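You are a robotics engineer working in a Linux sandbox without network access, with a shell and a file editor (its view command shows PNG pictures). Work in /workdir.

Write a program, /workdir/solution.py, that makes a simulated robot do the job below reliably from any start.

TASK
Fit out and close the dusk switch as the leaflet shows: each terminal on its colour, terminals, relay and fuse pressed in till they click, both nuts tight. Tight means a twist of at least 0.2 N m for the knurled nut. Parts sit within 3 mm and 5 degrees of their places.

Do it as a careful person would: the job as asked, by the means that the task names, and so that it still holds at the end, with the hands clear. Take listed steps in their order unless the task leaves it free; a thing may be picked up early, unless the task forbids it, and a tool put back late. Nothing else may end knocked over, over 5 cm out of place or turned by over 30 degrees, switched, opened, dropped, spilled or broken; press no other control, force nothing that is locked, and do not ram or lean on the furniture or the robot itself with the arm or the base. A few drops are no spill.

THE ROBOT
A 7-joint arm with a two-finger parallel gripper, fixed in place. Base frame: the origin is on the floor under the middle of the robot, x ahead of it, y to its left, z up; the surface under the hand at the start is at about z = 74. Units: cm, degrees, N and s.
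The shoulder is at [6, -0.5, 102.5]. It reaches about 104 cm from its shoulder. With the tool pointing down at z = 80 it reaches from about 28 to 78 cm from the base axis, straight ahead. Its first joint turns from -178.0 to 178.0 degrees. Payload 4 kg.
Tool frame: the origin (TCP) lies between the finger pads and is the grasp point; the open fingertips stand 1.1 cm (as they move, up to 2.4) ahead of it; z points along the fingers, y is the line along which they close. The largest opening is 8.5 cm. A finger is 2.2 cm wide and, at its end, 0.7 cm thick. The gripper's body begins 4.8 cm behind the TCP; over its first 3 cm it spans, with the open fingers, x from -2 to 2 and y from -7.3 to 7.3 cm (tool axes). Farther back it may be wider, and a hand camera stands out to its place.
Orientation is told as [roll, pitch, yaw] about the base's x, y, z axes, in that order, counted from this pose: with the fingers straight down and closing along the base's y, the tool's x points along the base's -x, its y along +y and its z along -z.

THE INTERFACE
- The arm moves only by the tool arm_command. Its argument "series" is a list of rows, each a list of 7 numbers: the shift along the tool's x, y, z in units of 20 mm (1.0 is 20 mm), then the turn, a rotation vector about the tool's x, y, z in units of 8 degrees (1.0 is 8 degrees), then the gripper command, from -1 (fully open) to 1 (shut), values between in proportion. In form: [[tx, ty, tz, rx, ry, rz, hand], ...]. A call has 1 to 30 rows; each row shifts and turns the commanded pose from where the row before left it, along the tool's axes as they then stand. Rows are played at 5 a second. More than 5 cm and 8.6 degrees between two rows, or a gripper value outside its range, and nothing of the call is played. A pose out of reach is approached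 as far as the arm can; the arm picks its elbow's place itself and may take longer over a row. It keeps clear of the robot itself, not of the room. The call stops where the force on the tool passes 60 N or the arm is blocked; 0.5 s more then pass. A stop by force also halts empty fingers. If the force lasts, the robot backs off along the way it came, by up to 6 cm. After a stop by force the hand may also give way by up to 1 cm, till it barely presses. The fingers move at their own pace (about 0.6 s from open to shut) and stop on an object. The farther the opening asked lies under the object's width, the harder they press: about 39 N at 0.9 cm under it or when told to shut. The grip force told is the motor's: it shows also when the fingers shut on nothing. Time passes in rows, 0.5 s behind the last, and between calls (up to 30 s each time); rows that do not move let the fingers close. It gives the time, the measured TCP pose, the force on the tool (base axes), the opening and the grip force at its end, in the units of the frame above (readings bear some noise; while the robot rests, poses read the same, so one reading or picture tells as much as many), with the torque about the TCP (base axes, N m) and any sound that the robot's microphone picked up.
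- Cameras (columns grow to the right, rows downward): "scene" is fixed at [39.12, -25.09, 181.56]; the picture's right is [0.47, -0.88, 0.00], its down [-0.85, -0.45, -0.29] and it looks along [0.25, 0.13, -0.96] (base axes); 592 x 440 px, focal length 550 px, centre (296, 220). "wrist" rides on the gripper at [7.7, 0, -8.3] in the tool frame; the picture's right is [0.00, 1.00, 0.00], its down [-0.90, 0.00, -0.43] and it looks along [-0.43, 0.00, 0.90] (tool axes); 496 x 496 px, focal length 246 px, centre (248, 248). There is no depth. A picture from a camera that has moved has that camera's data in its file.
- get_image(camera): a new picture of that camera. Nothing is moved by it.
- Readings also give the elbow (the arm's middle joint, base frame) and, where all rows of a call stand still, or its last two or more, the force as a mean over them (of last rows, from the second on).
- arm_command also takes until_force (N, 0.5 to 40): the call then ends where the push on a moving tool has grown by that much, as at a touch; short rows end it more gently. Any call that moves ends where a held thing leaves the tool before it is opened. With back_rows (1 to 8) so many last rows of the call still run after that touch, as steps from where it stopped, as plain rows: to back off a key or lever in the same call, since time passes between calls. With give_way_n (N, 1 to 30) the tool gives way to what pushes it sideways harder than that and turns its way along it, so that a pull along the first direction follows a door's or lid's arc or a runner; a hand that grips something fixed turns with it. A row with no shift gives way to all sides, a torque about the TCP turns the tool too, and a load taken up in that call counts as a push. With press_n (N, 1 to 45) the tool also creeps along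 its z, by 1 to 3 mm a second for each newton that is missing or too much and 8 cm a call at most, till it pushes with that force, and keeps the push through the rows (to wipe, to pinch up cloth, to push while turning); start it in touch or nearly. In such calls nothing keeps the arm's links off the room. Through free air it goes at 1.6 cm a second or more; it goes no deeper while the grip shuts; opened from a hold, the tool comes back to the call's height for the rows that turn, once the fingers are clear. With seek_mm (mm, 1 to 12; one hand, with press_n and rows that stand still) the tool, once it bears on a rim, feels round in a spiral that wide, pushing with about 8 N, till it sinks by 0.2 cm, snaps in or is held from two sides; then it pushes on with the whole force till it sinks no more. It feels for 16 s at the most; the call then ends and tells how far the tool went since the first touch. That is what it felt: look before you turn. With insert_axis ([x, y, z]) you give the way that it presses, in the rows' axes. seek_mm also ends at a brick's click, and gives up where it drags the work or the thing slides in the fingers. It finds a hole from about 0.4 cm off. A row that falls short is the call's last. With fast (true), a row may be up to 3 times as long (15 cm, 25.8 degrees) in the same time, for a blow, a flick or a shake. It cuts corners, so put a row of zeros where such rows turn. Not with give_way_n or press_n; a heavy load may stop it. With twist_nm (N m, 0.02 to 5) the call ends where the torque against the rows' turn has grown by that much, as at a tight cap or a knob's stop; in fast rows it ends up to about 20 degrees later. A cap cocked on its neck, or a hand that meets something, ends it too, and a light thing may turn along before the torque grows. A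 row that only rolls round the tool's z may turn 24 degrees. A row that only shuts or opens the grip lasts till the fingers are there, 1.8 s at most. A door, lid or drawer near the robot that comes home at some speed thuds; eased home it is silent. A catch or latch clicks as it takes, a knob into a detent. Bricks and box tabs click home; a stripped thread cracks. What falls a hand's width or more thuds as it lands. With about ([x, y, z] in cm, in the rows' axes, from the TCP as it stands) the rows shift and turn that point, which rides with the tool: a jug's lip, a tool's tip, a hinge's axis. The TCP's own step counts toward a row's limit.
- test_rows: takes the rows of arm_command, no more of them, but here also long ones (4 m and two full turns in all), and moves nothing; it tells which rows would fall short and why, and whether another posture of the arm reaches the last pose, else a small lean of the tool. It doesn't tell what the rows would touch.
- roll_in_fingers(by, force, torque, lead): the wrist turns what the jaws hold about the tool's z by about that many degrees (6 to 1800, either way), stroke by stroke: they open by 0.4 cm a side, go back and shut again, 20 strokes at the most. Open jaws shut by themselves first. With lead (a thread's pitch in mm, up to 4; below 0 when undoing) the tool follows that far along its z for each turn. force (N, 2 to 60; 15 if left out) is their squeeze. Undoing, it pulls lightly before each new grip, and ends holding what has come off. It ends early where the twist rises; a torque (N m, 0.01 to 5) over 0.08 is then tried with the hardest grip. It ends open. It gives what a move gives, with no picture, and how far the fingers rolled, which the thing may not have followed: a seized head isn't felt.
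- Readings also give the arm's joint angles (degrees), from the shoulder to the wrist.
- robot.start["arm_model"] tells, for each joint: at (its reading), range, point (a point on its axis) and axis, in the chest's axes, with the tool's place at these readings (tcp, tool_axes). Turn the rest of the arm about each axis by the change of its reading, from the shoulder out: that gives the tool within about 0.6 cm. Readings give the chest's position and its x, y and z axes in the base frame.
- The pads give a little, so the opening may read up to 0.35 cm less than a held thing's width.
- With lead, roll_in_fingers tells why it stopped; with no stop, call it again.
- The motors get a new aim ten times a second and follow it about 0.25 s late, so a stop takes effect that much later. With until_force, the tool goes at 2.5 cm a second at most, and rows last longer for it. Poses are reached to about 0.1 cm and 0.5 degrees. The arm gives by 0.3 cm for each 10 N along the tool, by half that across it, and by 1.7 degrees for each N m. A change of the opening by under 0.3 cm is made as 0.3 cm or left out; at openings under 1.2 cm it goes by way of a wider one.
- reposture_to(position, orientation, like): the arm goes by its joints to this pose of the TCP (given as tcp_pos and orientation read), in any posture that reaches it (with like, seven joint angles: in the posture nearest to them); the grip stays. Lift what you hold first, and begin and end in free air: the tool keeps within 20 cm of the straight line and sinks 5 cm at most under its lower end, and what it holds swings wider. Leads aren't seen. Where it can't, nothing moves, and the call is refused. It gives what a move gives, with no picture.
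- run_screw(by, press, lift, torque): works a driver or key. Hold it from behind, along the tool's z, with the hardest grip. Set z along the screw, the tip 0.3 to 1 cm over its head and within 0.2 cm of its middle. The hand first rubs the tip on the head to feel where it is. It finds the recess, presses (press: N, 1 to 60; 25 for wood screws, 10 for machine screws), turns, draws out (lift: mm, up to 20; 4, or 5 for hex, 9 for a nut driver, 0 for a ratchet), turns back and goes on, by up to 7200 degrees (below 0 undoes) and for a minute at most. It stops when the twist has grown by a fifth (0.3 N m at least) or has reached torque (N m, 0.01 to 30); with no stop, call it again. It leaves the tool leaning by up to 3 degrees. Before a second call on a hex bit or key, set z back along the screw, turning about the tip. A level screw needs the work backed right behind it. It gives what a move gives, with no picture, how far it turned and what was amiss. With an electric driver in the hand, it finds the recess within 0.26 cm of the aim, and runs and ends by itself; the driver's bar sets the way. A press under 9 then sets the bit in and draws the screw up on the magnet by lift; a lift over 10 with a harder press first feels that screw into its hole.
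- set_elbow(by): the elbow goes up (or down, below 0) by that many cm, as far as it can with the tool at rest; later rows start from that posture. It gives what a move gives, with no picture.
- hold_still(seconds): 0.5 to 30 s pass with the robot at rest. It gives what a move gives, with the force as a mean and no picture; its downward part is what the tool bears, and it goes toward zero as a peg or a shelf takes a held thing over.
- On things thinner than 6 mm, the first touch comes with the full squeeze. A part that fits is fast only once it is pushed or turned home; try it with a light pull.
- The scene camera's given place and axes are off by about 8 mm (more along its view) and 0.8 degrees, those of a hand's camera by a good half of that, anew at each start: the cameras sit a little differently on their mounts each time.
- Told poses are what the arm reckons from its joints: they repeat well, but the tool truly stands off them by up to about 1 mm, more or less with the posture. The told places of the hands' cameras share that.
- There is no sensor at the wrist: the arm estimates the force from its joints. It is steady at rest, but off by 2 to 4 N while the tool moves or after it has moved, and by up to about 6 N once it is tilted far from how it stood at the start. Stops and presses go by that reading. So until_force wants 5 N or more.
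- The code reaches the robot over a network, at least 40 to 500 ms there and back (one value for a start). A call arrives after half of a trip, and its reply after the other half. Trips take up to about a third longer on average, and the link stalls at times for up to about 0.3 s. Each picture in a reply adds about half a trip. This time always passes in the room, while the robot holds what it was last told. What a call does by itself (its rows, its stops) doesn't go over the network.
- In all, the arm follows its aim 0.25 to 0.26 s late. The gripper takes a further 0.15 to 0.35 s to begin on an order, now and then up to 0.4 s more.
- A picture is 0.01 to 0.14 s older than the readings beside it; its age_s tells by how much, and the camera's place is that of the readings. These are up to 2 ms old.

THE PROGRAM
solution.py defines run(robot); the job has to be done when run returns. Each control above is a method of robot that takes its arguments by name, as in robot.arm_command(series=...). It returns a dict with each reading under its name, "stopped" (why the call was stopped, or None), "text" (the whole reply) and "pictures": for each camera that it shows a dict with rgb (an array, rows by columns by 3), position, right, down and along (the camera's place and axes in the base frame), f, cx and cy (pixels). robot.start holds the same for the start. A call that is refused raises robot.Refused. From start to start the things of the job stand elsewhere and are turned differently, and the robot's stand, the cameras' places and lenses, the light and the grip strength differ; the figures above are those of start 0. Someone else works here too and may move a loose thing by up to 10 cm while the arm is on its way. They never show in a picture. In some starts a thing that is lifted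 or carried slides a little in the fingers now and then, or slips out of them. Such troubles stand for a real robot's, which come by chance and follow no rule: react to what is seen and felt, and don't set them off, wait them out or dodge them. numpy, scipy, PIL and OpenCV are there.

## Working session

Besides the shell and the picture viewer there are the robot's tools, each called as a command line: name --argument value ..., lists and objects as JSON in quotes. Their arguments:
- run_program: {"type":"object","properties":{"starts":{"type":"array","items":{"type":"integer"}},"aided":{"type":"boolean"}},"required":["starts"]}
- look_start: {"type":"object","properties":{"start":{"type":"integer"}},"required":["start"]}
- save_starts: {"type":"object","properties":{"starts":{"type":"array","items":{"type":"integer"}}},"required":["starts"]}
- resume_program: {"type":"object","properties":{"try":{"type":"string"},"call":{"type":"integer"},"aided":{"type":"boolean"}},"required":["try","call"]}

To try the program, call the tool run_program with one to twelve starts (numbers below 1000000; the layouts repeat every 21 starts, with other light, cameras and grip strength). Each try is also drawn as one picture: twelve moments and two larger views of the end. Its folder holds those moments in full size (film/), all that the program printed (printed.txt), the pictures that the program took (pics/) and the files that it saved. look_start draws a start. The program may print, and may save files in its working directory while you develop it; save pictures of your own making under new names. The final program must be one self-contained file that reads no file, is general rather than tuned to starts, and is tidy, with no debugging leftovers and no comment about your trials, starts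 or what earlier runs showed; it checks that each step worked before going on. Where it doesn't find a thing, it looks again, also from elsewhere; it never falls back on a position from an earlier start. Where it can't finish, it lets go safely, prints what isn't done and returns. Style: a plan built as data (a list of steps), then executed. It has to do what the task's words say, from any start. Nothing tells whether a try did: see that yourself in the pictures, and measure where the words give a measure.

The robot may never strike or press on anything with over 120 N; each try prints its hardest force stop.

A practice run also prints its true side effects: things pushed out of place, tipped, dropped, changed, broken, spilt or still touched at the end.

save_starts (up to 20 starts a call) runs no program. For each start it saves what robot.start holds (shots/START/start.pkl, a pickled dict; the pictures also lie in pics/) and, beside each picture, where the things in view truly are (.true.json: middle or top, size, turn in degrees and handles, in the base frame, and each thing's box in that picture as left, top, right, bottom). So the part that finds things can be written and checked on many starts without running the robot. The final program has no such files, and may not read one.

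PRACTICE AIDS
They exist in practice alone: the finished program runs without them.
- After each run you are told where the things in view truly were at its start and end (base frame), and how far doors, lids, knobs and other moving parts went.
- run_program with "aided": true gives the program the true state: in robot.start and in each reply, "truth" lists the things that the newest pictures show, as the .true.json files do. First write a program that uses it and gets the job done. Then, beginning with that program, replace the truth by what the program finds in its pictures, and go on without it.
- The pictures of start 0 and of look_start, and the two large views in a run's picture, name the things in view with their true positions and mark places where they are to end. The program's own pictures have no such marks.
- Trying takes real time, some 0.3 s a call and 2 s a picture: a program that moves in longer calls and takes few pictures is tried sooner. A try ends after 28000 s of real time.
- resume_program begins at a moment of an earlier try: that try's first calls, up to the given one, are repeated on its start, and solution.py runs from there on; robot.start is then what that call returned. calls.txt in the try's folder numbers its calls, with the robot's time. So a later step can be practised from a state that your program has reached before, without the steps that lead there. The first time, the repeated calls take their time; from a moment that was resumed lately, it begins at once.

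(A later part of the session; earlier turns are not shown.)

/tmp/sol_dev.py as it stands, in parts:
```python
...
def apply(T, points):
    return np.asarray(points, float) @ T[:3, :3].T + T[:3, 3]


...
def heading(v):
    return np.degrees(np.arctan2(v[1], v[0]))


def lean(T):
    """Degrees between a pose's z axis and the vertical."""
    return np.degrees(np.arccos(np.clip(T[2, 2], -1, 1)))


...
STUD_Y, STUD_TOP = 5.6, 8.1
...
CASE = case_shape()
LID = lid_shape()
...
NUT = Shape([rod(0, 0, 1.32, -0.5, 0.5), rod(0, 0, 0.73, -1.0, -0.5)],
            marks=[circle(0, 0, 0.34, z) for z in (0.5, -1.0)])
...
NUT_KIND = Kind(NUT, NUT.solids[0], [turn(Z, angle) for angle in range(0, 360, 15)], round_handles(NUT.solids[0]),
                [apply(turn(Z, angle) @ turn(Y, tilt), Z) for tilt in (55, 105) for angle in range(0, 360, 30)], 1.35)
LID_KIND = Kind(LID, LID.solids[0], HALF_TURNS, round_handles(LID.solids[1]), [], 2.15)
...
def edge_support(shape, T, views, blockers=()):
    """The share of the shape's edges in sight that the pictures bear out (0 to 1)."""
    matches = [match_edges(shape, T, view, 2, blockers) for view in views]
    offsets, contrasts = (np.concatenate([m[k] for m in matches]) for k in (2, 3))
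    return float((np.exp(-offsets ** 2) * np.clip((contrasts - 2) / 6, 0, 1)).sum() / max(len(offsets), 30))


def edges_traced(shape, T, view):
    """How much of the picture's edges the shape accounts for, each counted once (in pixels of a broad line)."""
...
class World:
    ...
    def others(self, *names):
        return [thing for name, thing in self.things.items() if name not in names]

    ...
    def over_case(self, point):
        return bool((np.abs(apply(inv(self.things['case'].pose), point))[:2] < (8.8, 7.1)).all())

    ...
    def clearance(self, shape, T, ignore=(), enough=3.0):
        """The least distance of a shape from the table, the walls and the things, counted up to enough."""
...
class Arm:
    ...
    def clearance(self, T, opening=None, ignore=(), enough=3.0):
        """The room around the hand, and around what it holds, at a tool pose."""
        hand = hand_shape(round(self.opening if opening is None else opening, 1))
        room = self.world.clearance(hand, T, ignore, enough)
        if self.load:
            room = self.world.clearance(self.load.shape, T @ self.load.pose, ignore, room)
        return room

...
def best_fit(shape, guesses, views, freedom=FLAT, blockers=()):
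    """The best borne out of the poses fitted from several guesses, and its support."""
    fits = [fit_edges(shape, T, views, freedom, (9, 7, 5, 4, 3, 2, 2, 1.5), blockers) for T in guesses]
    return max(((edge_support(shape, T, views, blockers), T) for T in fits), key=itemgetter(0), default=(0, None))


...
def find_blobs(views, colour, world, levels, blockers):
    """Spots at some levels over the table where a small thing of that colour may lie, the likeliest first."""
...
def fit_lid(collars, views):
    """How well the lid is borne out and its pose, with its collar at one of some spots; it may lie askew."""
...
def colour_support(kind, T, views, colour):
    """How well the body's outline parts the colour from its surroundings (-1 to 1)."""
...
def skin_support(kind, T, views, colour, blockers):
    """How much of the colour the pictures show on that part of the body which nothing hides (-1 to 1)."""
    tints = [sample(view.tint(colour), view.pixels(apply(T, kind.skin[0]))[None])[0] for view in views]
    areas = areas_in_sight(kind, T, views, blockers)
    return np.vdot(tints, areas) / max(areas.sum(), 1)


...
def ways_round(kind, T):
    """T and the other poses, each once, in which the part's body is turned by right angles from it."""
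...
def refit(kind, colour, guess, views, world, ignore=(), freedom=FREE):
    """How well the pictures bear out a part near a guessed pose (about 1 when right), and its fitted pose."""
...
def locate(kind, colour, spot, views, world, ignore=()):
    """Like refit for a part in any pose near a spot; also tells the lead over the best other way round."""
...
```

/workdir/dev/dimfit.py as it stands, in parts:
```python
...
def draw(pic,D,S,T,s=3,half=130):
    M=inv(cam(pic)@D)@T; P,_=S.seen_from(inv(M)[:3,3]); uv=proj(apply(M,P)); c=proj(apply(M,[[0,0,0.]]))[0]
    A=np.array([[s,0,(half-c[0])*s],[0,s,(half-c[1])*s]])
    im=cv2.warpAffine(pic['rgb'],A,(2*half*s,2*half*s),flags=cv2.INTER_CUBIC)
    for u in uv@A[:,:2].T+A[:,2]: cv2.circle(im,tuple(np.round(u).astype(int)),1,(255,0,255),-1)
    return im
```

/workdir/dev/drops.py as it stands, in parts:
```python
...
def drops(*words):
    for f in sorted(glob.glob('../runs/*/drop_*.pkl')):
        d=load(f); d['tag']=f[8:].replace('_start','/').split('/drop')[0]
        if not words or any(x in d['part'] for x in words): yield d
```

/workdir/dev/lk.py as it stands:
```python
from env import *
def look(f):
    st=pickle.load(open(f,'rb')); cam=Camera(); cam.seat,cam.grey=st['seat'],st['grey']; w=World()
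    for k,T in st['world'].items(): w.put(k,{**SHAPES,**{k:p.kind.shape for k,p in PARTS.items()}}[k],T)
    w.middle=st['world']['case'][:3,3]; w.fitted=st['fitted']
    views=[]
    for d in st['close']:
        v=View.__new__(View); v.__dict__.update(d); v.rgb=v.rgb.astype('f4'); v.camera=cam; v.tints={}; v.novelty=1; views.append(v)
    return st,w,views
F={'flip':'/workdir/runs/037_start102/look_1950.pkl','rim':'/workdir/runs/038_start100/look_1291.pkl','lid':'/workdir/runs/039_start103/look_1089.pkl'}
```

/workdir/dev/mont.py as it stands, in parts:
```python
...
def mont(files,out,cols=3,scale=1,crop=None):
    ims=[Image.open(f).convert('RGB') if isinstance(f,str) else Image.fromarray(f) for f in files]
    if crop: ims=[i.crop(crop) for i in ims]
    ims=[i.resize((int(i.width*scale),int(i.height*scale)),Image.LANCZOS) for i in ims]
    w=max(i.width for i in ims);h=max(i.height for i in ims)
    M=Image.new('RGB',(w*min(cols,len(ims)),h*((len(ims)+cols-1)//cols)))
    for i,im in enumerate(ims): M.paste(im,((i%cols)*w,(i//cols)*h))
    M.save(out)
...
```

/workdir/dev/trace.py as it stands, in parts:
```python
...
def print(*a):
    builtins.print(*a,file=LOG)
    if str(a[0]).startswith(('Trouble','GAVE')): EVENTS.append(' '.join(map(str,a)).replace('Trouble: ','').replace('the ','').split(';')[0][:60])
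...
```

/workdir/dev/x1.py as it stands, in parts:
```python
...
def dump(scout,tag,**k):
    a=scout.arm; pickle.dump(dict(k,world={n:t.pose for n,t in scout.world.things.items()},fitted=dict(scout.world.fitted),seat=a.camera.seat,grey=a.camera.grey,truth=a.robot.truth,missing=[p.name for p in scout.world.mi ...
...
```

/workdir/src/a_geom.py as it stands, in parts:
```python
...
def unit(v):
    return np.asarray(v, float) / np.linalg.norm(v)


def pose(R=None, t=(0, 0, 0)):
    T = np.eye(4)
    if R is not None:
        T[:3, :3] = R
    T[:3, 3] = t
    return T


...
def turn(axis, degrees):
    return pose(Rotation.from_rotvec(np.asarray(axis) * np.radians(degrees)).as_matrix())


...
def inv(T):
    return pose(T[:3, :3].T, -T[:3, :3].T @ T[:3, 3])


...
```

View /tmp/m.png

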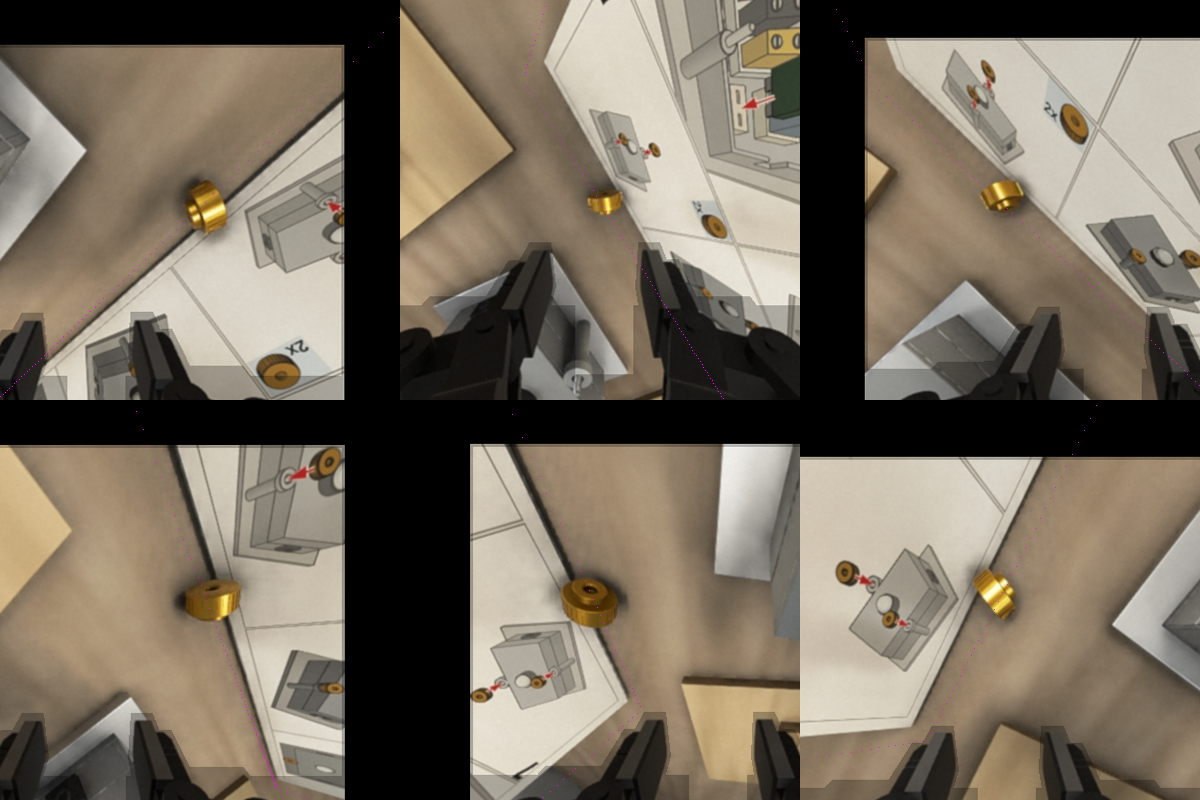

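```bash
cd /workdir/dev; cat > t52.py <<'E'
from lk import *
st,w,views=look(F['flip']); spot=st['spot']; print(spot,len(views),list(w.things))
print([x for x in st['truth'] if 'nut' in x['name']])
m,T,lead=locate(NUT_KIND,'yellow',spot,views[:3],w); print(m,T[:3,3],lean(T),lead)
ims=[]
for n in (2,3,4,6):
    for g in ways_round(NUT_KIND,T):
        m,B=refit(NUT_KIND,'yellow',g,views[:n],w)
        if m>.7:
            print(n,'%.2f'%m,B[:3,3],'lean %.0f edge %.2f col %.2f clear %.2f traced %.0f'%(lean(B),edge_support(NUT,B,views[:n]),colour_support(NUT_KIND,B,views[:n],'yellow'),w.clearance(NUT,B,()),sum(edges_traced(NUT,B,v) for v in views[:n])))
            if n==2: ims+=[draw(v,[(NUT,B)],4,36) for v in views[:4]]
mont(ims,'/tmp/m.png',4)
E
time python3 t52.py; cd ..; grep -nE 'nut' runs/036_start102/log.txt | cut -c1-200 | head -40
```

```text
[ 52.7 -12.8  75.2] 7 ['leaflet', 'case', 'electrics board', 'closing board', 'black terminal', 'red terminal', 'yellow terminal', 'relay', 'fuse', 'first grommet', 'second grommet', 'lid', 'first nut']
[{'name': 'knurled nut', 'centre': [52.7, -13.0, 75.3], 'size': [2.6, 2.6, 1.5], 'yaw': -6.0, 'tilt': 145, 'foot_top_z': [73.8, 76.9]}, {'name': 'knurled nut', 'centre': [56.9, 0.9, 81.5], 'size': [2.6, 2.6, 1.5], 'yaw': -9.0, 'tilt': 0, 'foot_top_z': [80.8, 82.3]}]
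1.029135823249817 [ 52.67 -12.8   75.16] 146.36924280108659 0.00141146403235215
2 0.91 [ 52.77 -12.83  75.  ] lean 146 edge 0.60 col 0.72 clear -0.16 traced 1792
2 0.97 [ 52.66 -12.82  75.22] lean 34 edge 0.67 col 0.76 clear -0.23 traced 1623
3 1.02 [ 52.67 -12.79  75.15] lean 147 edge 0.67 col 0.80 clear 0.01 traced 3096
3 1.02 [ 52.66 -12.83  75.22] lean 34 edge 0.70 col 0.80 clear -0.22 traced 2374
4 1.05 [ 52.67 -12.79  75.15] lean 147 edge 0.70 col 0.82 clear 0.01 traced 4428
4 1.03 [ 52.67 -12.8   75.18] lean 35 edge 0.69 col 0.82 clear -0.25 traced 3239
6 0.98 [ 52.67 -12.79  75.15] lean 147 edge 0.64 col 0.73 clear 0.01 traced 6015
6 0.98 [ 52.67 -12.81  75.19] lean 35 edge 0.62 col 0.74 clear -0.25 traced 4515
5:#69 identify yellow [ 63.2 -17.2  74.9] first nut lean42 true[-0.04  0.03  0.03] tilt43
6:#78 identify yellow [ 57.2 -21.6  75.7] second nut lean0 true[-0.01 -0.01 -0.  ] tilt0
329:#1847 inspect first nut m1.24/2 d[ 0.03 -0.01 -0.04] lean42.3  true[-0.07  0.04  0.07] tilt43
330:plan first nut at[ 63.04 -17.38  75.22] lean42 w2.6/3.8/3.8 tilt 27>15 goal[ 39.   -10.83  75.  ] lean0  0s
331:#1861 sight first nut d[ 0.03 -0.    0.  ] ry-0.8 e0.81 true[0.   0.04 0.02] tilt41/41
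332:#1866 sight first nut d[ 0.09 -0.    0.33] ry-1.0 e0.78 true[ 0.07 -0.08  0.07] tilt1/1
333:#1872 sight first nut d[ 0.  0. -0.] ry-0.6 e0.83 true[ 0.07 -0.16  0.09] tilt0/1
334:#1883 inspect first nut m1.11/2 d[ 0.15 -0.05  0.1 ] lean0.0  true[-0.06 -0.1  -0.03] tilt0
335:plan first nut at[ 39.16 -10.9   74.98] lean0 w2.6/3.8/3.8 tilt 0>0 goal[57.    0.93 81.67] lean0 FINAL 0s
336:#1895 sight first nut d[ 0.01 -0.    0.  ] ry-0.4 e0.85 true[ 0.03 -0.06  0.06] tilt0/0
337:#1899 sight first nut d[-0.01 -0.01  0.  ] ry-0.6 e0.77 true[ 0.05 -0.02  0.01] tilt0/1 host d[ 0.01  0.01 -0.  ] 0.1 e0.96
338:#1902 sight first nut d[-0.04  0.   -0.  ] ry-0.5 e0.81 true[ 0.02 -0.08  0.08] tilt1/1 host d[-0.02  0.03  0.  ] -0.0 e0.93
339:#1908 sight first nut d[0.02 0.01 0.  ] ry-0.3 e0.83 true[ 0.02 -0.04  0.08] tilt2/0 host d[-0.   -0.02  0.  ] 0.0 e0.94
350:#1926 inspect first nut m0.90/2 d[ 0.07 -0.01  0.22] lean0.0 incase[0.02 5.55 7.71] yaw102.1 true[-0.05 -0.04  0.06] tilt0
351:== first nut #1926 clock 3770 cpu 139
352:#1947 inspect second nut m1.11/2 d[ 0.01 -0.01 -0.  ] lean0.0  true[-0.03  0.   -0.  ] tilt0
353:plan second nut at[ 57.33 -21.7   75.85] lean0 w2.6/3.8/3.8 tilt 0>0 goal[ 58.33 -10.13  81.74] lean0 FINAL 0s
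354:#1959 sight second nut d[-0.04  0.01 -0.  ] ry0.4 e0.67 true[-0.03  0.06  0.06] tilt0/0
356:DROP second nut
357:Trouble: DROP second nut
359:#1999 round: case support 0.80 [0.02 0.17] missing ['second nut']
360:#2018 identify yellow [ 52.8 -14.   75.7] second nut lean146 true[ 0.02 -0.08 -0.07] tilt145
361:#2024 inspect second nut m0.95/2 d[ 0.02 -0.01 -0.03] lean39.8 incase[-5.96 -7.56  1.14] yaw-35.9 true[ 0.03 -0.37  0.36] tilt145
362:plan second nut at[ 52.68 -12.79  75.13] lean40 w2.6/3.8/3.8 tilt 40>0 goal[ 58.35 -10.09  81.74] lean0 FINAL 0s
363:#2035 sight second nut d[-0.02  0.01 -0.  ] ry-0.1 e0.58 true[-0.01 -0.24  0.39] tilt144/40
364:#2039 sight second nut d[-0.04  0.01 -0.  ] ry-0.5 e0.64 true[-0.09  0.06  0.49] tilt176/0 host d[ 0.02 -0.02 -0.02] 0.1 e0.92
365:#2042 sight second nut d[-0.04  0.   -0.  ] ry-0.7 e0.66 true[-0.09  0.08  0.52] tilt176/1 host d[ 0.03 -0.02 -0.02] -0.0 e0.93
366:#2046 sight second nut d[-0.  0. -0.] ry0.1 e0.56 true[-0.1   0.03  0.53] tilt177/0 host d[-0.02 -0.01 -0.02] 0.0 e0.93
376:#2064 inspect second nut m0.91/2 d[0.11 0.04 0.1 ] lean180.0 incase[ 0.04 -5.63  7.4 ] yaw173.7 true[-0.08 -0.07 -0.11] tilt180
377:Trouble: the second nut isn't in its place
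381:#2098 inspect second nut m0.92/2 d[ 0.02  0.01 -0.09] lean180.0 incase[ 0.04 -5.63  7.32] yaw173.7 true[-0.1  -0.08 -0.03] tilt180
382:plan second nut at[ 58.4  -10.12  81.28] lean180 w2.6/3.5/3.5 tilt 45>30 goal[ 39.   -10.83  75.4 ] lean105  3s
385:Trouble: the second nut isn't held as it should be
387:#2156 round: case support 0.84 [0.08 0.02] missing ['second nut']
389:#2184 identify yellow [ 58.4 -10.8  81.4] second nut lean180 true[-0.09 -0.03 -0.08] tilt180
391:#2190 inspect second nut m0.90/2 d[ 0.03  0.   -0.07] lean180.0 incase[ 0.05 -5.64  7.31] yaw-145.9 true[-0.12 -0.03 -0.01] tilt180
392:plan second nut at[ 58.92 -10.87  81.26] lean180 w2.6/3.5/3.5 tilt 15>60 goal[ 36.  -32.1  75.4] lean105  4s
395:Trouble: the second nut isn't held as it should be
397:#2250 round: case support 0.83 [0.09 0.19] missing ['second nut']
399:#2279 identify yellow [ 58.4 -12.   81.4] second nut lean180 true[-0.02 -0.03 -0.1 ] tilt180
real	0m4.657s
user	0m4.743s
sys	0m0.120s
```

View /tmp/m.png

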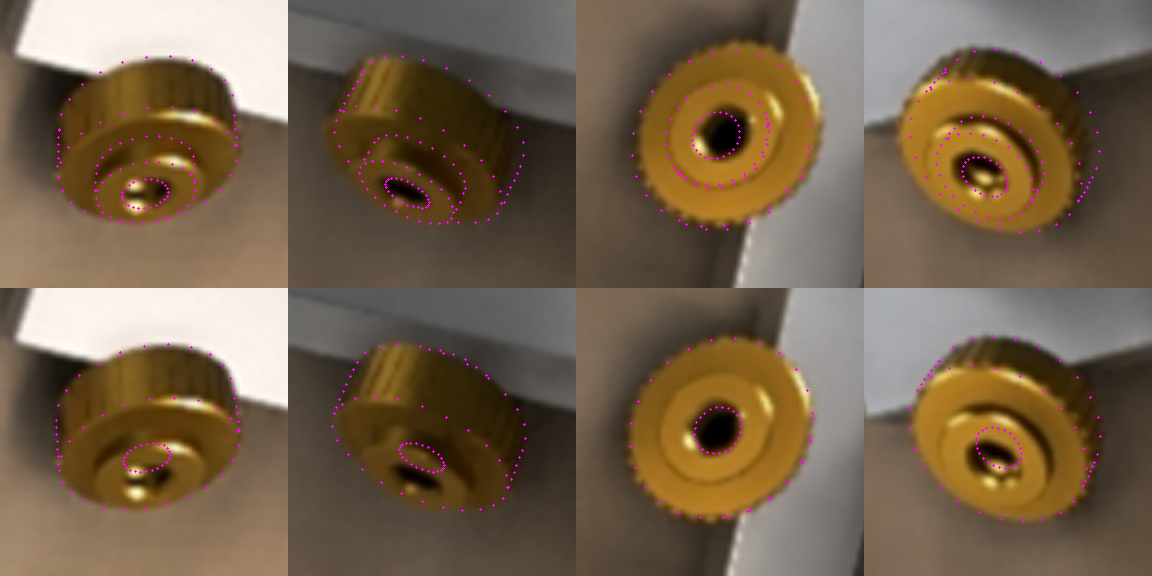

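```bash
cd /workdir; ls runs/*/drop_*.pkl 2>/dev/null | wc -l; ls runs/*/drop_*.pkl | head -3; ls runs/*/*.pkl | sed 's/.*\///; s/_[0-9]*\.pkl//' | sort | uniq -c; ls -d runs/*/pics | head; cat dev/tnut2.py dev/insp.py dev/drops.py; ls pics shots | head -20; df -h . | tail -1
```

```text
51
runs/023_start0/drop_0446.pkl
runs/023_start0/drop_0656.pkl
runs/023_start0/drop_0895.pkl
     51 drop
     14 log.pkl
      3 look
   7674 sight
   1014 state
runs/037_start102/pics
runs/038_start100/pics
runs/039_start103/pics
from insp import *
for run in sorted(glob.glob('/workdir/runs/025_start*')):
    L=open(run+'/log.txt').read()
    sts=sorted(glob.glob(run+'/state_*.pkl'),key=lambda f:int(f.split('_')[-1][:-4]))
    F,P=wrist(run)
    for name,s in (('first nut',1),('second nut',-1)):
        n=int(re.search(rf'== {name} #(\d+)',L)[1]); st,cam,w=state(f'{run}/state_{n}.pkl'); w.fitted=dict(st['fitted']); seat=w.fitted.pop(name)
        m=re.findall(rf'#(\d+) inspect {name} m([\d.]+)/(\d)',L)[-1]
        last=[f for f in sorted(glob.glob(run+'/sight_*.pkl')) if int(f.split('_')[-1][:-4])<n][-1]; d=pickle.load(open(last,'rb'))
        i=np.flatnonzero(np.linalg.norm(P-d['told'][:3,3],axis=1)<.02)[-1]
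        views=[pic(f,cam,3.5) for f in F[i+1:i+1+int(m[2])]]
        T=w.things[name].pose
        mm,T2=refit(NUT_KIND,'yellow',T,views,w,[name])
        print(run[-7:],name,'was',m[1],m[2],f'now {mm:.2f} clear{w.clearance(NUT,T2,[name]):.2f}',np.round(gap(T,T2)[0],2))
# the inspections of earlier runs: (tag, part, pose, views, world, true tilt)
from env import *
import re
def wrist(run):
    F=sorted(glob.glob(run+'/pics/*wrist.png'),key=lambda f:int(os.path.basename(f).split('_')[0]))
    return F,np.array([json.load(open(f[:-4]+'.json'))['position'] for f in F])
def inspections(run,words=('terminal','relay','fuse','grommet','nut')):
    F,P=wrist(run); L=[l for l in open(run+'/log.txt') if re.match(r'#\d+ (inspect|sight)|plan|Trouble',l)]
    for a,b,c in zip(L,L[1:],L[2:]):
        m=re.match(r'#(\d+) inspect (.*) m([\d.]+)/(\d) .*tilt(\d+)',a); s=re.match(r'#(\d+) sight',c)
        if not(m and s and b.startswith('plan') and 'PINCH' not in b and m[2].split()[-1] in words): continue
        d=pickle.load(open(f'{run}/sight_{int(s[1]):04d}.pkl','rb'))
        if d['host']: continue
        near=np.flatnonzero(np.linalg.norm(P-d['told'][:3,3],axis=1)<.02)
        if not len(near): continue
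        i=min(near,key=lambda i:abs(int(os.path.basename(F[i]).split('_')[0])-int(s[1])-10))
        cam=Camera(); cam.seat,cam.grey=d['seat'],d['grey']; w=World()
        for k,T in d['world'].items(): w.put(k,{**SHAPES,**{k:p.kind.shape for k,p in PARTS.items()}}[k],T)
        w.middle=d['world']['case'][:3,3]; part=PARTS[m[2]]; n=int(m[4])
        if part.name=='fuse' and w.ground(d['tool'][:3,3])>TABLE and lean(d['tool']@d['before'])<60: continue
        views=[pic(f,cam,4.0) for f in F[i-1-n:i-1]]
        merit,T=refit(part.kind,part.colour,shift(-6*way_up(d['tool']))@d['tool']@d['before'],views,w)
        if abs(merit-float(m[3]))<.15: yield f"{run.split('/')[-1]}#{m[1]}",part,T,views,w,int(m[5]),merit
from env import *
ALL={**SHAPES,**{k:p.kind.shape for k,p in PARTS.items()}}
def mkview(d,cam):
    v=View.__new__(View); v.__dict__.update(d); v.rgb=d['rgb'].astype('f4')+.5; v.camera=cam; v.tints={}; v.novelty=1; return v
def load(f):
    d=pickle.load(open(f,'rb')); cam=Camera(); cam.seat,cam.grey=d['seat'],d['grey']; w=World()
    for k,T in d['world'].items(): w.put(k,ALL[k],T)
    w.middle=d['world']['case'][:3,3]; d['w']=w
    for k in('refs','now','close'): d[k]=[mkview(v,cam) for v in d[k]]
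    if d['part']=='lid': d['true']=next(x for x in d['truth'] if 'sensor' in x['name'])
    return d
def drops(*words):
    for f in sorted(glob.glob('../runs/*/drop_*.pkl')):
        d=load(f); d['tag']=f[8:].replace('_start','/').split('/drop')[0]
        if not words or any(x in d['part'] for x in words): yield d
pics:

shots:
0
1
10
11
12
13
14
15
16
17
18
19
2
20
3
4
5
/dev/vda        252G  9.3G   72G  12% /
```

```bash
cd /workdir/dev; cat > t53.py <<'E'
from lk import *
st,w,views=look(F['lid']); spot=st['spot']; print(spot,len(views),list(w.things))
print([x for x in st['truth'] if 'lid' in x['name'] or 'case' in x['name']])
w.things.pop('lid')
collars = find_blobs(views[:4], 'black', w, range(4, 11), ())
s,T=fit_lid([c for c in collars if np.linalg.norm(c - w.middle) < 17][:8], views[:4]); print(s,T[:3,3],lean(T),heading(T[:3,0]),apply(T,LID.middle))
for n in (2,3,4,7):
    m,B=refit(LID_KIND,'pale',T,views[:n],w,['lid'])
    bl=[t for t in w.others('lid') if t.name not in('leaflet','closing board')]
    print(n,'%.2f'%m,B[:3,3],'lean %.0f edge %.2f/%.2f skin %.2f clear %.2f'%(lean(B),edge_support(LID,B,views[:n],bl),edge_support(LID,B,views[:n]),skin_support(LID_KIND,B,views[:n],'pale',bl),w.clearance(LID,B,tuple(w.fitted))),w.over_case(B[:3,3]))
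c=w.things['case']
mont([draw(v,[(LID,B),(CASE,c.pose)],1.6,110) for v in views[:6]],'/tmp/m.png',3)
E
time python3 t53.py; cd ..; grep -nE 'lid|follow' runs/036_start103/log.txt | cut -c1-200 | tail -40
```

```text
[ 57.1 -26.2  79.1] 7 ['leaflet', 'case', 'lid', 'electrics board', 'closing board', 'first nut', 'second nut', 'black terminal', 'red terminal', 'yellow terminal', 'relay', 'fuse', 'first grommet', 'second grommet']
[{'name': 'dusk switch case', 'centre': [59.2, -32.4, 78.0], 'size': [17.0, 13.6, 8.1], 'yaw': -105.0, 'tilt': 0, 'foot_top_z': [74.0, 82.1]}, {'name': 'slide-in grommet', 'centre': [61.0, -25.8, 77.0], 'size': [1.3, 2.4, 2.0], 'yaw': 76.0, 'tilt': 0, 'foot_top_z': [76.0, 78.0]}, {'name': 'slide-in grommet', 'centre': [57.5, -38.9, 77.0], 'size': [1.3, 2.4, 2.0], 'yaw': -106.0, 'tilt': 0, 'foot_top_z': [76.0, 78.0]}, {'name': 'sensor lid', 'centre': [57.0, -25.6, 80.3], 'size': [14.0, 13.5, 5.5], 'yaw': 63.0, 'tilt': 28, 'foot_top_z': [73.4, 87.2]}]
0.42493443372790224 [ 55.37 -26.71  75.01] 28.986984590655382 62.928418673639264 [ 56.61 -26.28  77.37]
2 0.43 [ 55.37 -26.75  75.01] lean 29 edge 0.47/0.43 skin 0.71 clear -2.97 True
3 0.41 [ 55.4  -26.71  75.04] lean 29 edge 0.45/0.42 skin 0.75 clear -2.94 True
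4 0.38 [ 55.42 -26.88  75.17] lean 28 edge 0.42/0.39 skin 0.78 clear -2.69 True
7 0.38 [ 55.34 -26.91  75.16] lean 28 edge 0.41/0.37 skin 0.68 clear -2.76 True
236:#1120 inspect lid m1.12/2 d[ 0.01  0.02 -0.05] lean0.0  true[0.04 0.   0.05] tilt0
237:plan lid at[ 36.06 -32.    73.95] lean0 w3.2/4.4/4.4 tilt 0>0 goal[ 59.24 -32.35  78.02] lean0 FINAL 0s
238:#1132 sight lid d[0.02 0.02 0.01] ry-0.3 e0.66 true[0.03 0.01 0.17] tilt0/0
239:DROP lid
240:Trouble: DROP lid
241:#1170 inspect lid GONE from [ 57.33 -26.87  77.8 ]
242:#1191 inspect lid GONE from [ 57.14 -27.07  78.44]
243:#1245 inspect lid GONE from [ 57.34 -26.87  77.8 ]
244:Trouble: the lid isn't where it was
245:#1277 inspect lid GONE from [ 57.34 -26.88  77.79]
246:#1298 inspect lid GONE from [ 57.11 -27.05  78.44]
247:#1319 inspect lid GONE from [ 57.33 -26.87  77.79]
248:Trouble: the lid isn't where it was
249:#1372 inspect lid GONE from [ 57.38 -26.48  78.26]
250:Trouble: the lid isn't where it was
251:#1461 inspect lid GONE from [ 57.52 -26.95  77.74]
252:#1482 inspect lid GONE from [ 57.33 -26.88  77.79]
253:#1503 inspect lid GONE from [ 57.29 -26.86  77.89]
254:#1524 inspect lid GONE from [ 57.33 -26.87  77.79]
255:#1566 inspect lid GONE from [ 57.33 -26.89  77.8 ]
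256:Trouble: the lid isn't where it was
257:#1586 inspect lid GONE from [ 84.25 -44.81  78.3 ]
258:#1619 inspect lid GONE from [ 57.11 -27.07  78.45]
259:#1640 inspect lid GONE from [ 57.33 -26.88  77.82]
260:#1682 inspect lid GONE from [ 57.33 -26.88  77.81]
261:Trouble: the lid isn't where it was
262:#1702 inspect lid GONE from [ 57.35 -26.88  77.79]
263:#1780 inspect lid GONE from [ 57.34 -26.87  77.8 ]
264:Trouble: the lid isn't where it was
265:#1800 inspect lid GONE from [ 57.4  -26.46  78.19]
266:#1821 inspect lid GONE from [ 57.33 -26.87  77.8 ]
267:#1842 inspect lid GONE from [ 57.3  -26.87  77.86]
268:#1863 inspect lid GONE from [ 57.33 -26.87  77.81]
269:#1895 inspect lid GONE from [28.15  2.9  78.77]
270:Trouble: the lid isn't where it was
271:#1927 inspect lid GONE from [ 57.36 -26.89  77.78]
272:#1948 inspect lid GONE from [ 57.33 -26.88  77.83]
273:#1969 inspect lid GONE from [ 29.89 -47.31  79.46]
274:Trouble: the lid isn't where it was
275:GAVE UP lid
real	0m25.835s
user	0m25.912s
sys	0m0.148s
```

View /tmp/m.png

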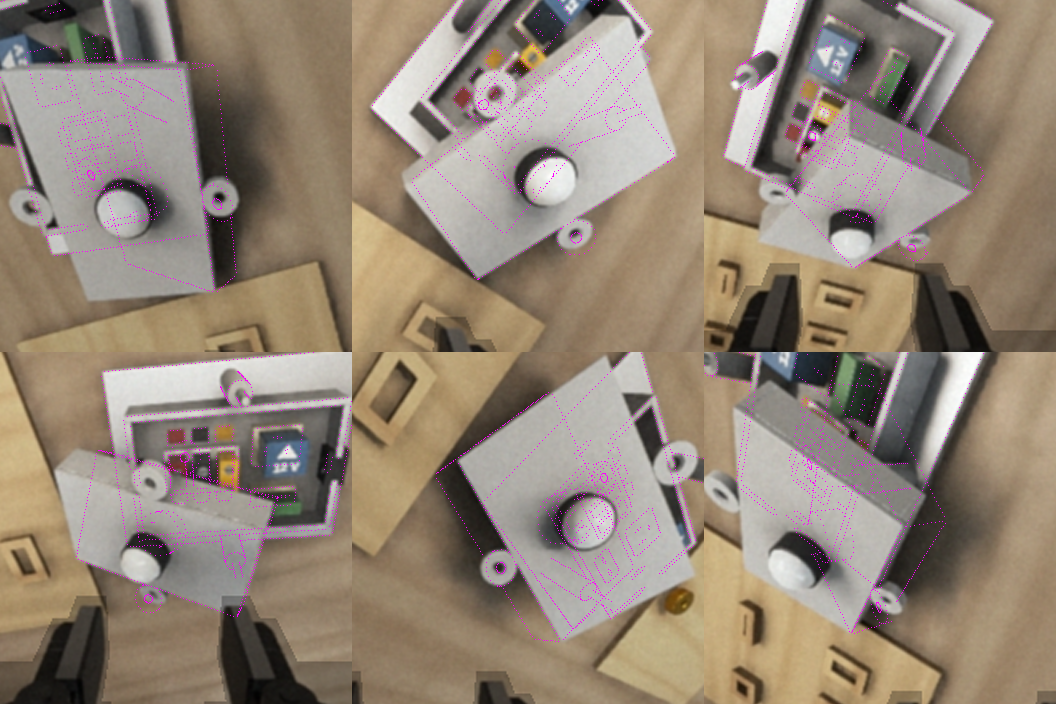

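```bash
cd /workdir/dev; cat > t53.py <<'E'
from lk import *
st,w,views=look(F['lid']); spot=st['spot']
w.things.pop('lid')
z=unit(np.array([57.0,-25.6,80.3])-[57.33,-26.87,77.8]); x=apply(turn(Z,63),X); x[2]=-(x@z)/z[2]; x=unit(x)
T=pose(np.c_[x,np.cross(z,x),z],[57.33,-26.87,77.8])
s,T=best_fit(LID,[T],views[:4],(2,2,2,.3,.3,.5)); print(s,T[:3,3],lean(T))
for n in (2,3,4,7):
    m,B=refit(LID_KIND,'pale',T,views[:n],w,['lid'])
    bl=[t for t in w.others('lid') if t.name not in('leaflet','closing board')]
    print(n,'%.2f'%m,B[:3,3],'lean %.0f edge %.2f/%.2f skin %.2f clear %.2f'%(lean(B),edge_support(LID,B,views[:n],bl),edge_support(LID,B,views[:n]),skin_support(LID_KIND,B,views[:n],'pale',bl),w.clearance(LID,B,tuple(w.fitted))),w.over_case(B[:3,3]))
c=w.things['case']
for s in(-1,1): print(apply(inv(B)@c.pose,[0,s*STUD_Y,STUD_TOP]))
mont([draw(v,[(LID,B)],1.6,110) for v in views[:6]],'/tmp/m.png',3)
E
time python3 t53.py; cat ../src/a_geom.py | sed -n 85,173p
```

```text
0.8007523314327023 [ 57.34 -26.88  77.8 ] 27.755840589325807
2 0.70 [ 57.35 -26.89  77.78] lean 28 edge 0.82/0.82 skin 0.89 clear -1.40 True
3 0.70 [ 57.34 -26.88  77.8 ] lean 28 edge 0.81/0.81 skin 0.89 clear -1.37 True
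4 0.69 [ 57.34 -26.88  77.8 ] lean 28 edge 0.80/0.80 skin 0.89 clear -1.38 True
7 0.69 [ 57.34 -26.88  77.8 ] lean 28 edge 0.80/0.80 skin 0.89 clear -1.37 True
[-6.37  0.56  2.42]
[ -4.22 -10.13  -0.13]
    points = np.asarray(points, float)
    return np.stack([points, np.roll(points, -1, 0)], 1)


def rectangle(x, y, wx, wy, z):
    return loop([(x + i * wx / 2, y + j * wy / 2, z) for i, j in ((-1, -1), (1, -1), (1, 1), (-1, 1))])


def circle(x, y, radius, z):
    a = np.linspace(0, 2 * np.pi, 24, endpoint=False)
    return loop(np.c_[x + radius * np.cos(a), y + radius * np.sin(a), np.full(24, z)])


def outline(solid):
    """The edges of a box or the two rims of a rod."""
    x, y, z, hx, hy, hz, is_rod = solid
    if is_rod:
        return np.r_[circle(x, y, hx, z - hz), circle(x, y, hx, z + hz)]
    low, high = (rectangle(x, y, 2 * hx, 2 * hy, z + s * hz) for s in (-1, 1))
    return np.r_[low, high, np.stack([low[:, 0], high[:, 0]], 1)]


def prism(*profiles):
    """The edges of a body that is given by level cuts, each a list of its corners."""
    rings = [np.array(profile, float) for profile in profiles]
    return np.concatenate([loop(ring) for ring in rings] + [np.stack(pair, 1) for pair in zip(rings, rings[1:])])


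class Shape:
    """A rigid thing: boxes and upright rods that fill it, and the edges that a camera can see on it."""

    def __init__(self, solids, edges=None, marks=(), spacing=0.15):
        self.solids = np.array(solids)
        self.spacing = spacing
        self.edges = np.concatenate([*(map(outline, self.solids) if edges is None else edges), *marks])
        along = self.edges[:, 1] - self.edges[:, 0]
        lengths = np.linalg.norm(along, axis=1)
        counts = np.maximum(1, np.round(lengths / spacing - 1)).astype(int)
        self.owner = np.repeat(np.arange(len(counts)), counts)
        self.part = np.concatenate([np.arange(1, n + 1) / (n + 1) for n in counts])
        self.points = self.edges[self.owner, 0] + self.part[:, None] * along[self.owner]
        self.tangents = (along / lengths[:, None])[self.owner]
        self.corners = np.unique(np.concatenate([outline(s)[:, 0] for s in self.solids]), axis=0)
        self.probes = np.r_[self.points, self.corners]
        self.low, self.high = self.corners.min(0), self.corners.max(0)
        self.middle, self.radius = (self.low + self.high) / 2, np.linalg.norm(self.high - self.low) / 2

    def hides(self, eye, points, shrink=0.02):
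        """Which points lie behind the shape as seen from the eye (all in the shape's frame)."""
        start = (eye - self.solids[:, :3])[None]
        ray = (points - eye)[:, None] + 1e-9
        half = self.solids[None, :, 3:6] - shrink
        a, b = (-half - start) / ray, (half - start) / ray
        near, far = np.minimum(a, b).max(2), np.maximum(a, b).min(2)
        qa = (ray[..., :2] ** 2).sum(2)
        qb = (ray[..., :2] * start[..., :2]).sum(2)
        root = np.sqrt(np.maximum(qb ** 2 - qa * ((start[..., :2] ** 2).sum(2) - half[..., 0] ** 2), 0))
        is_rod = self.solids[:, 6] > 0
        near = np.where(is_rod, np.maximum(near, (-qb - root) / qa), near)
        far = np.where(is_rod, np.minimum(far, (-qb + root) / qa), far)
        return ((near < far) & (near < 1) & (far > 0)).any(1)

    def distance(self, points):
        """Distance of points from the shape, negative inside."""
        d = np.abs(points[:, None] - self.solids[None, :, :3])
        is_rod = self.solids[:, 6] > 0
        d[:, is_rod, 0] = np.hypot(d[:, is_rod, 0], d[:, is_rod, 1])
        d[:, is_rod, 1] = -1e3
        d -= self.solids[None, :, 3:6]
        return (np.linalg.norm(np.maximum(d, 0), axis=2) + np.minimum(d.max(2), 0)).min(1)

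    def nearest(self, points, enough):
        """The least distance of the points from the shape, counted up to enough."""
        near = points[(np.abs(points - self.middle) < self.high - self.middle + enough).all(1)]
        return self.distance(near).min(initial=enough) if len(near) else enough

    def seen_from(self, eye):
        """Points and tangents of the edges in sight, with the contours of rods."""
        points, tangents = [self.points], [self.tangents]
        for x, y, z, r, _, hz, _ in self.solids[self.solids[:, 6] > 0]:
            away = np.hypot(eye[0] - x, eye[1] - y)
            heights = z + np.arange(self.spacing - hz, hz - self.spacing / 2, self.spacing)
            for side in (-1, 1) if away > 2 * r else ():
                a = np.arctan2(eye[1] - y, eye[0] - x) + side * np.arccos(r / away)
                points.append(np.outer(heights, Z) + [x + r * np.cos(a), y + r * np.sin(a), 0])
                tangents.append(np.tile(Z, (len(heights), 1)))
        points, tangents = np.concatenate(points), np.concatenate(tangents)
        keep = ~self.hides(eye, points)
        return points[keep], tangents[keep]
real	0m2.826s
user	0m2.887s
sys	0m0.144s
```

```bash
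cd /workdir/dev; cat > t54.py <<'E'
from lk import *
import drops as D
cases=[]
for d in D.drops('nut'):
    if d['true'] and len(d['close'])>=3: cases.append((d['tag'],d['w'],d['close'],np.array(d['true']['centre']),d['true']['tilt']))
for k,t in(('flip',145),('rim',90)):
    st,w,views=look(F[k]); w.things.pop('leaflet'); cases.append((k,w,views,st['spot'],t))
out=[]
for tag,w,views,spot,tilt in cases:
    m,T,lead=locate(NUT_KIND,'yellow',spot,views[:4],w)
    out.append((tag,T))
    for n in(2,3,4):
        s=f'{tag} tilt{tilt} n{n}:'
        for g in (T,T@turn(X,180)):
            m,B=refit(NUT_KIND,'yellow',g,views[:n],w)
            s+='  | m%.2f lean %3.0f edge %.2f traced %.0f'%(m,lean(B),edge_support(NUT,B,views[:n]),sum(edges_traced(NUT,B,v) for v in views[:n]))
        print(s,flush=True)
pickle.dump(out,open('/tmp/nutposes.pkl','wb'))
E
time python3 t54.py
```

```text
023/0 tilt0 n2:  | m0.38 lean  89 edge 0.23 traced 713  | m0.37 lean  85 edge 0.23 traced 687
023/0 tilt0 n3:  | m0.29 lean  91 edge 0.20 traced 984  | m0.26 lean  85 edge 0.17 traced 826
023/0 tilt0 n4:  | m0.17 lean  96 edge 0.21 traced 1284  | m0.23 lean  85 edge 0.16 traced 1069
023/10 tilt90 n2:  | m1.03 lean  90 edge 0.69 traced 1526  | m0.91 lean  88 edge 0.51 traced 1430
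023/10 tilt90 n3:  | m0.97 lean  89 edge 0.63 traced 2268  | m0.88 lean  89 edge 0.49 traced 2042
023/10 tilt90 n4:  | m0.97 lean  89 edge 0.63 traced 2882  | m0.86 lean  86 edge 0.46 traced 2565
023/12 tilt0 n2:  | m0.73 lean   1 edge 0.76 traced 1637  | m0.43 lean 168 edge 0.37 traced 1404
023/12 tilt0 n3:  | m0.74 lean   1 edge 0.77 traced 2524  | m0.42 lean 174 edge 0.37 traced 2244
023/12 tilt0 n4:  | m0.75 lean   2 edge 0.79 traced 3325  | m0.43 lean 173 edge 0.38 traced 3034
023/16 tilt180 n2:  | m0.91 lean 178 edge 0.70 traced 2322  | m0.81 lean   6 edge 0.69 traced 1636
023/16 tilt180 n3:  | m0.89 lean 179 edge 0.68 traced 3395  | m0.83 lean   4 edge 0.70 traced 2560
023/16 tilt180 n4:  | m0.91 lean 178 edge 0.70 traced 4494  | m0.80 lean   5 edge 0.66 traced 3278
023/16 tilt180 n2:  | m1.06 lean 176 edge 0.75 traced 2293  | m0.89 lean   3 edge 0.63 traced 1500
023/16 tilt180 n3:  | m1.05 lean 178 edge 0.71 traced 3329  | m0.88 lean   5 edge 0.58 traced 2022
023/16 tilt180 n4:  | m1.07 lean 179 edge 0.71 traced 4439  | m0.94 lean   2 edge 0.64 traced 3163
023/5 tilt180 n2:  | m0.71 lean  23 edge 0.51 traced 1159  | m0.53 lean 160 edge 0.43 traced 1533
023/5 tilt180 n3:  | m0.78 lean  23 edge 0.54 traced 1830  | m0.57 lean 157 edge 0.43 traced 2352
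023/5 tilt180 n4:  | m0.76 lean  23 edge 0.51 traced 2240  | m0.60 lean 154 edge 0.42 traced 2885
023/7 tilt1 n2:  | m0.97 lean   3 edge 0.78 traced 1687  | m0.61 lean 174 edge 0.41 traced 1652
023/7 tilt1 n3:  | m0.96 lean   2 edge 0.76 traced 2555  | m0.59 lean 173 edge 0.37 traced 2306
023/7 tilt1 n4:  | m0.98 lean   1 edge 0.79 traced 3415  | m0.59 lean 177 edge 0.38 traced 3057
flip tilt145 n2:  | m0.90 lean 146 edge 0.59 traced 1768  | m0.97 lean  34 edge 0.67 traced 1638
flip tilt145 n3:  | m1.01 lean 147 edge 0.67 traced 3037  | m1.02 lean  35 edge 0.69 traced 2363
flip tilt145 n4:  | m1.04 lean 147 edge 0.68 traced 4295  | m1.03 lean  35 edge 0.68 traced 3183
rim tilt90 n2:  | m0.90 lean  82 edge 0.61 traced 1105  | m0.84 lean  96 edge 0.49 traced 1102
rim tilt90 n3:  | m0.87 lean  82 edge 0.58 traced 1796  | m0.85 lean  94 edge 0.49 traced 1711
rim tilt90 n4:  | m0.88 lean  83 edge 0.56 traced 2489  | m0.85 lean  93 edge 0.47 traced 2521
real	1m12.937s
user	1m15.252s
sys	0m1.553s
```

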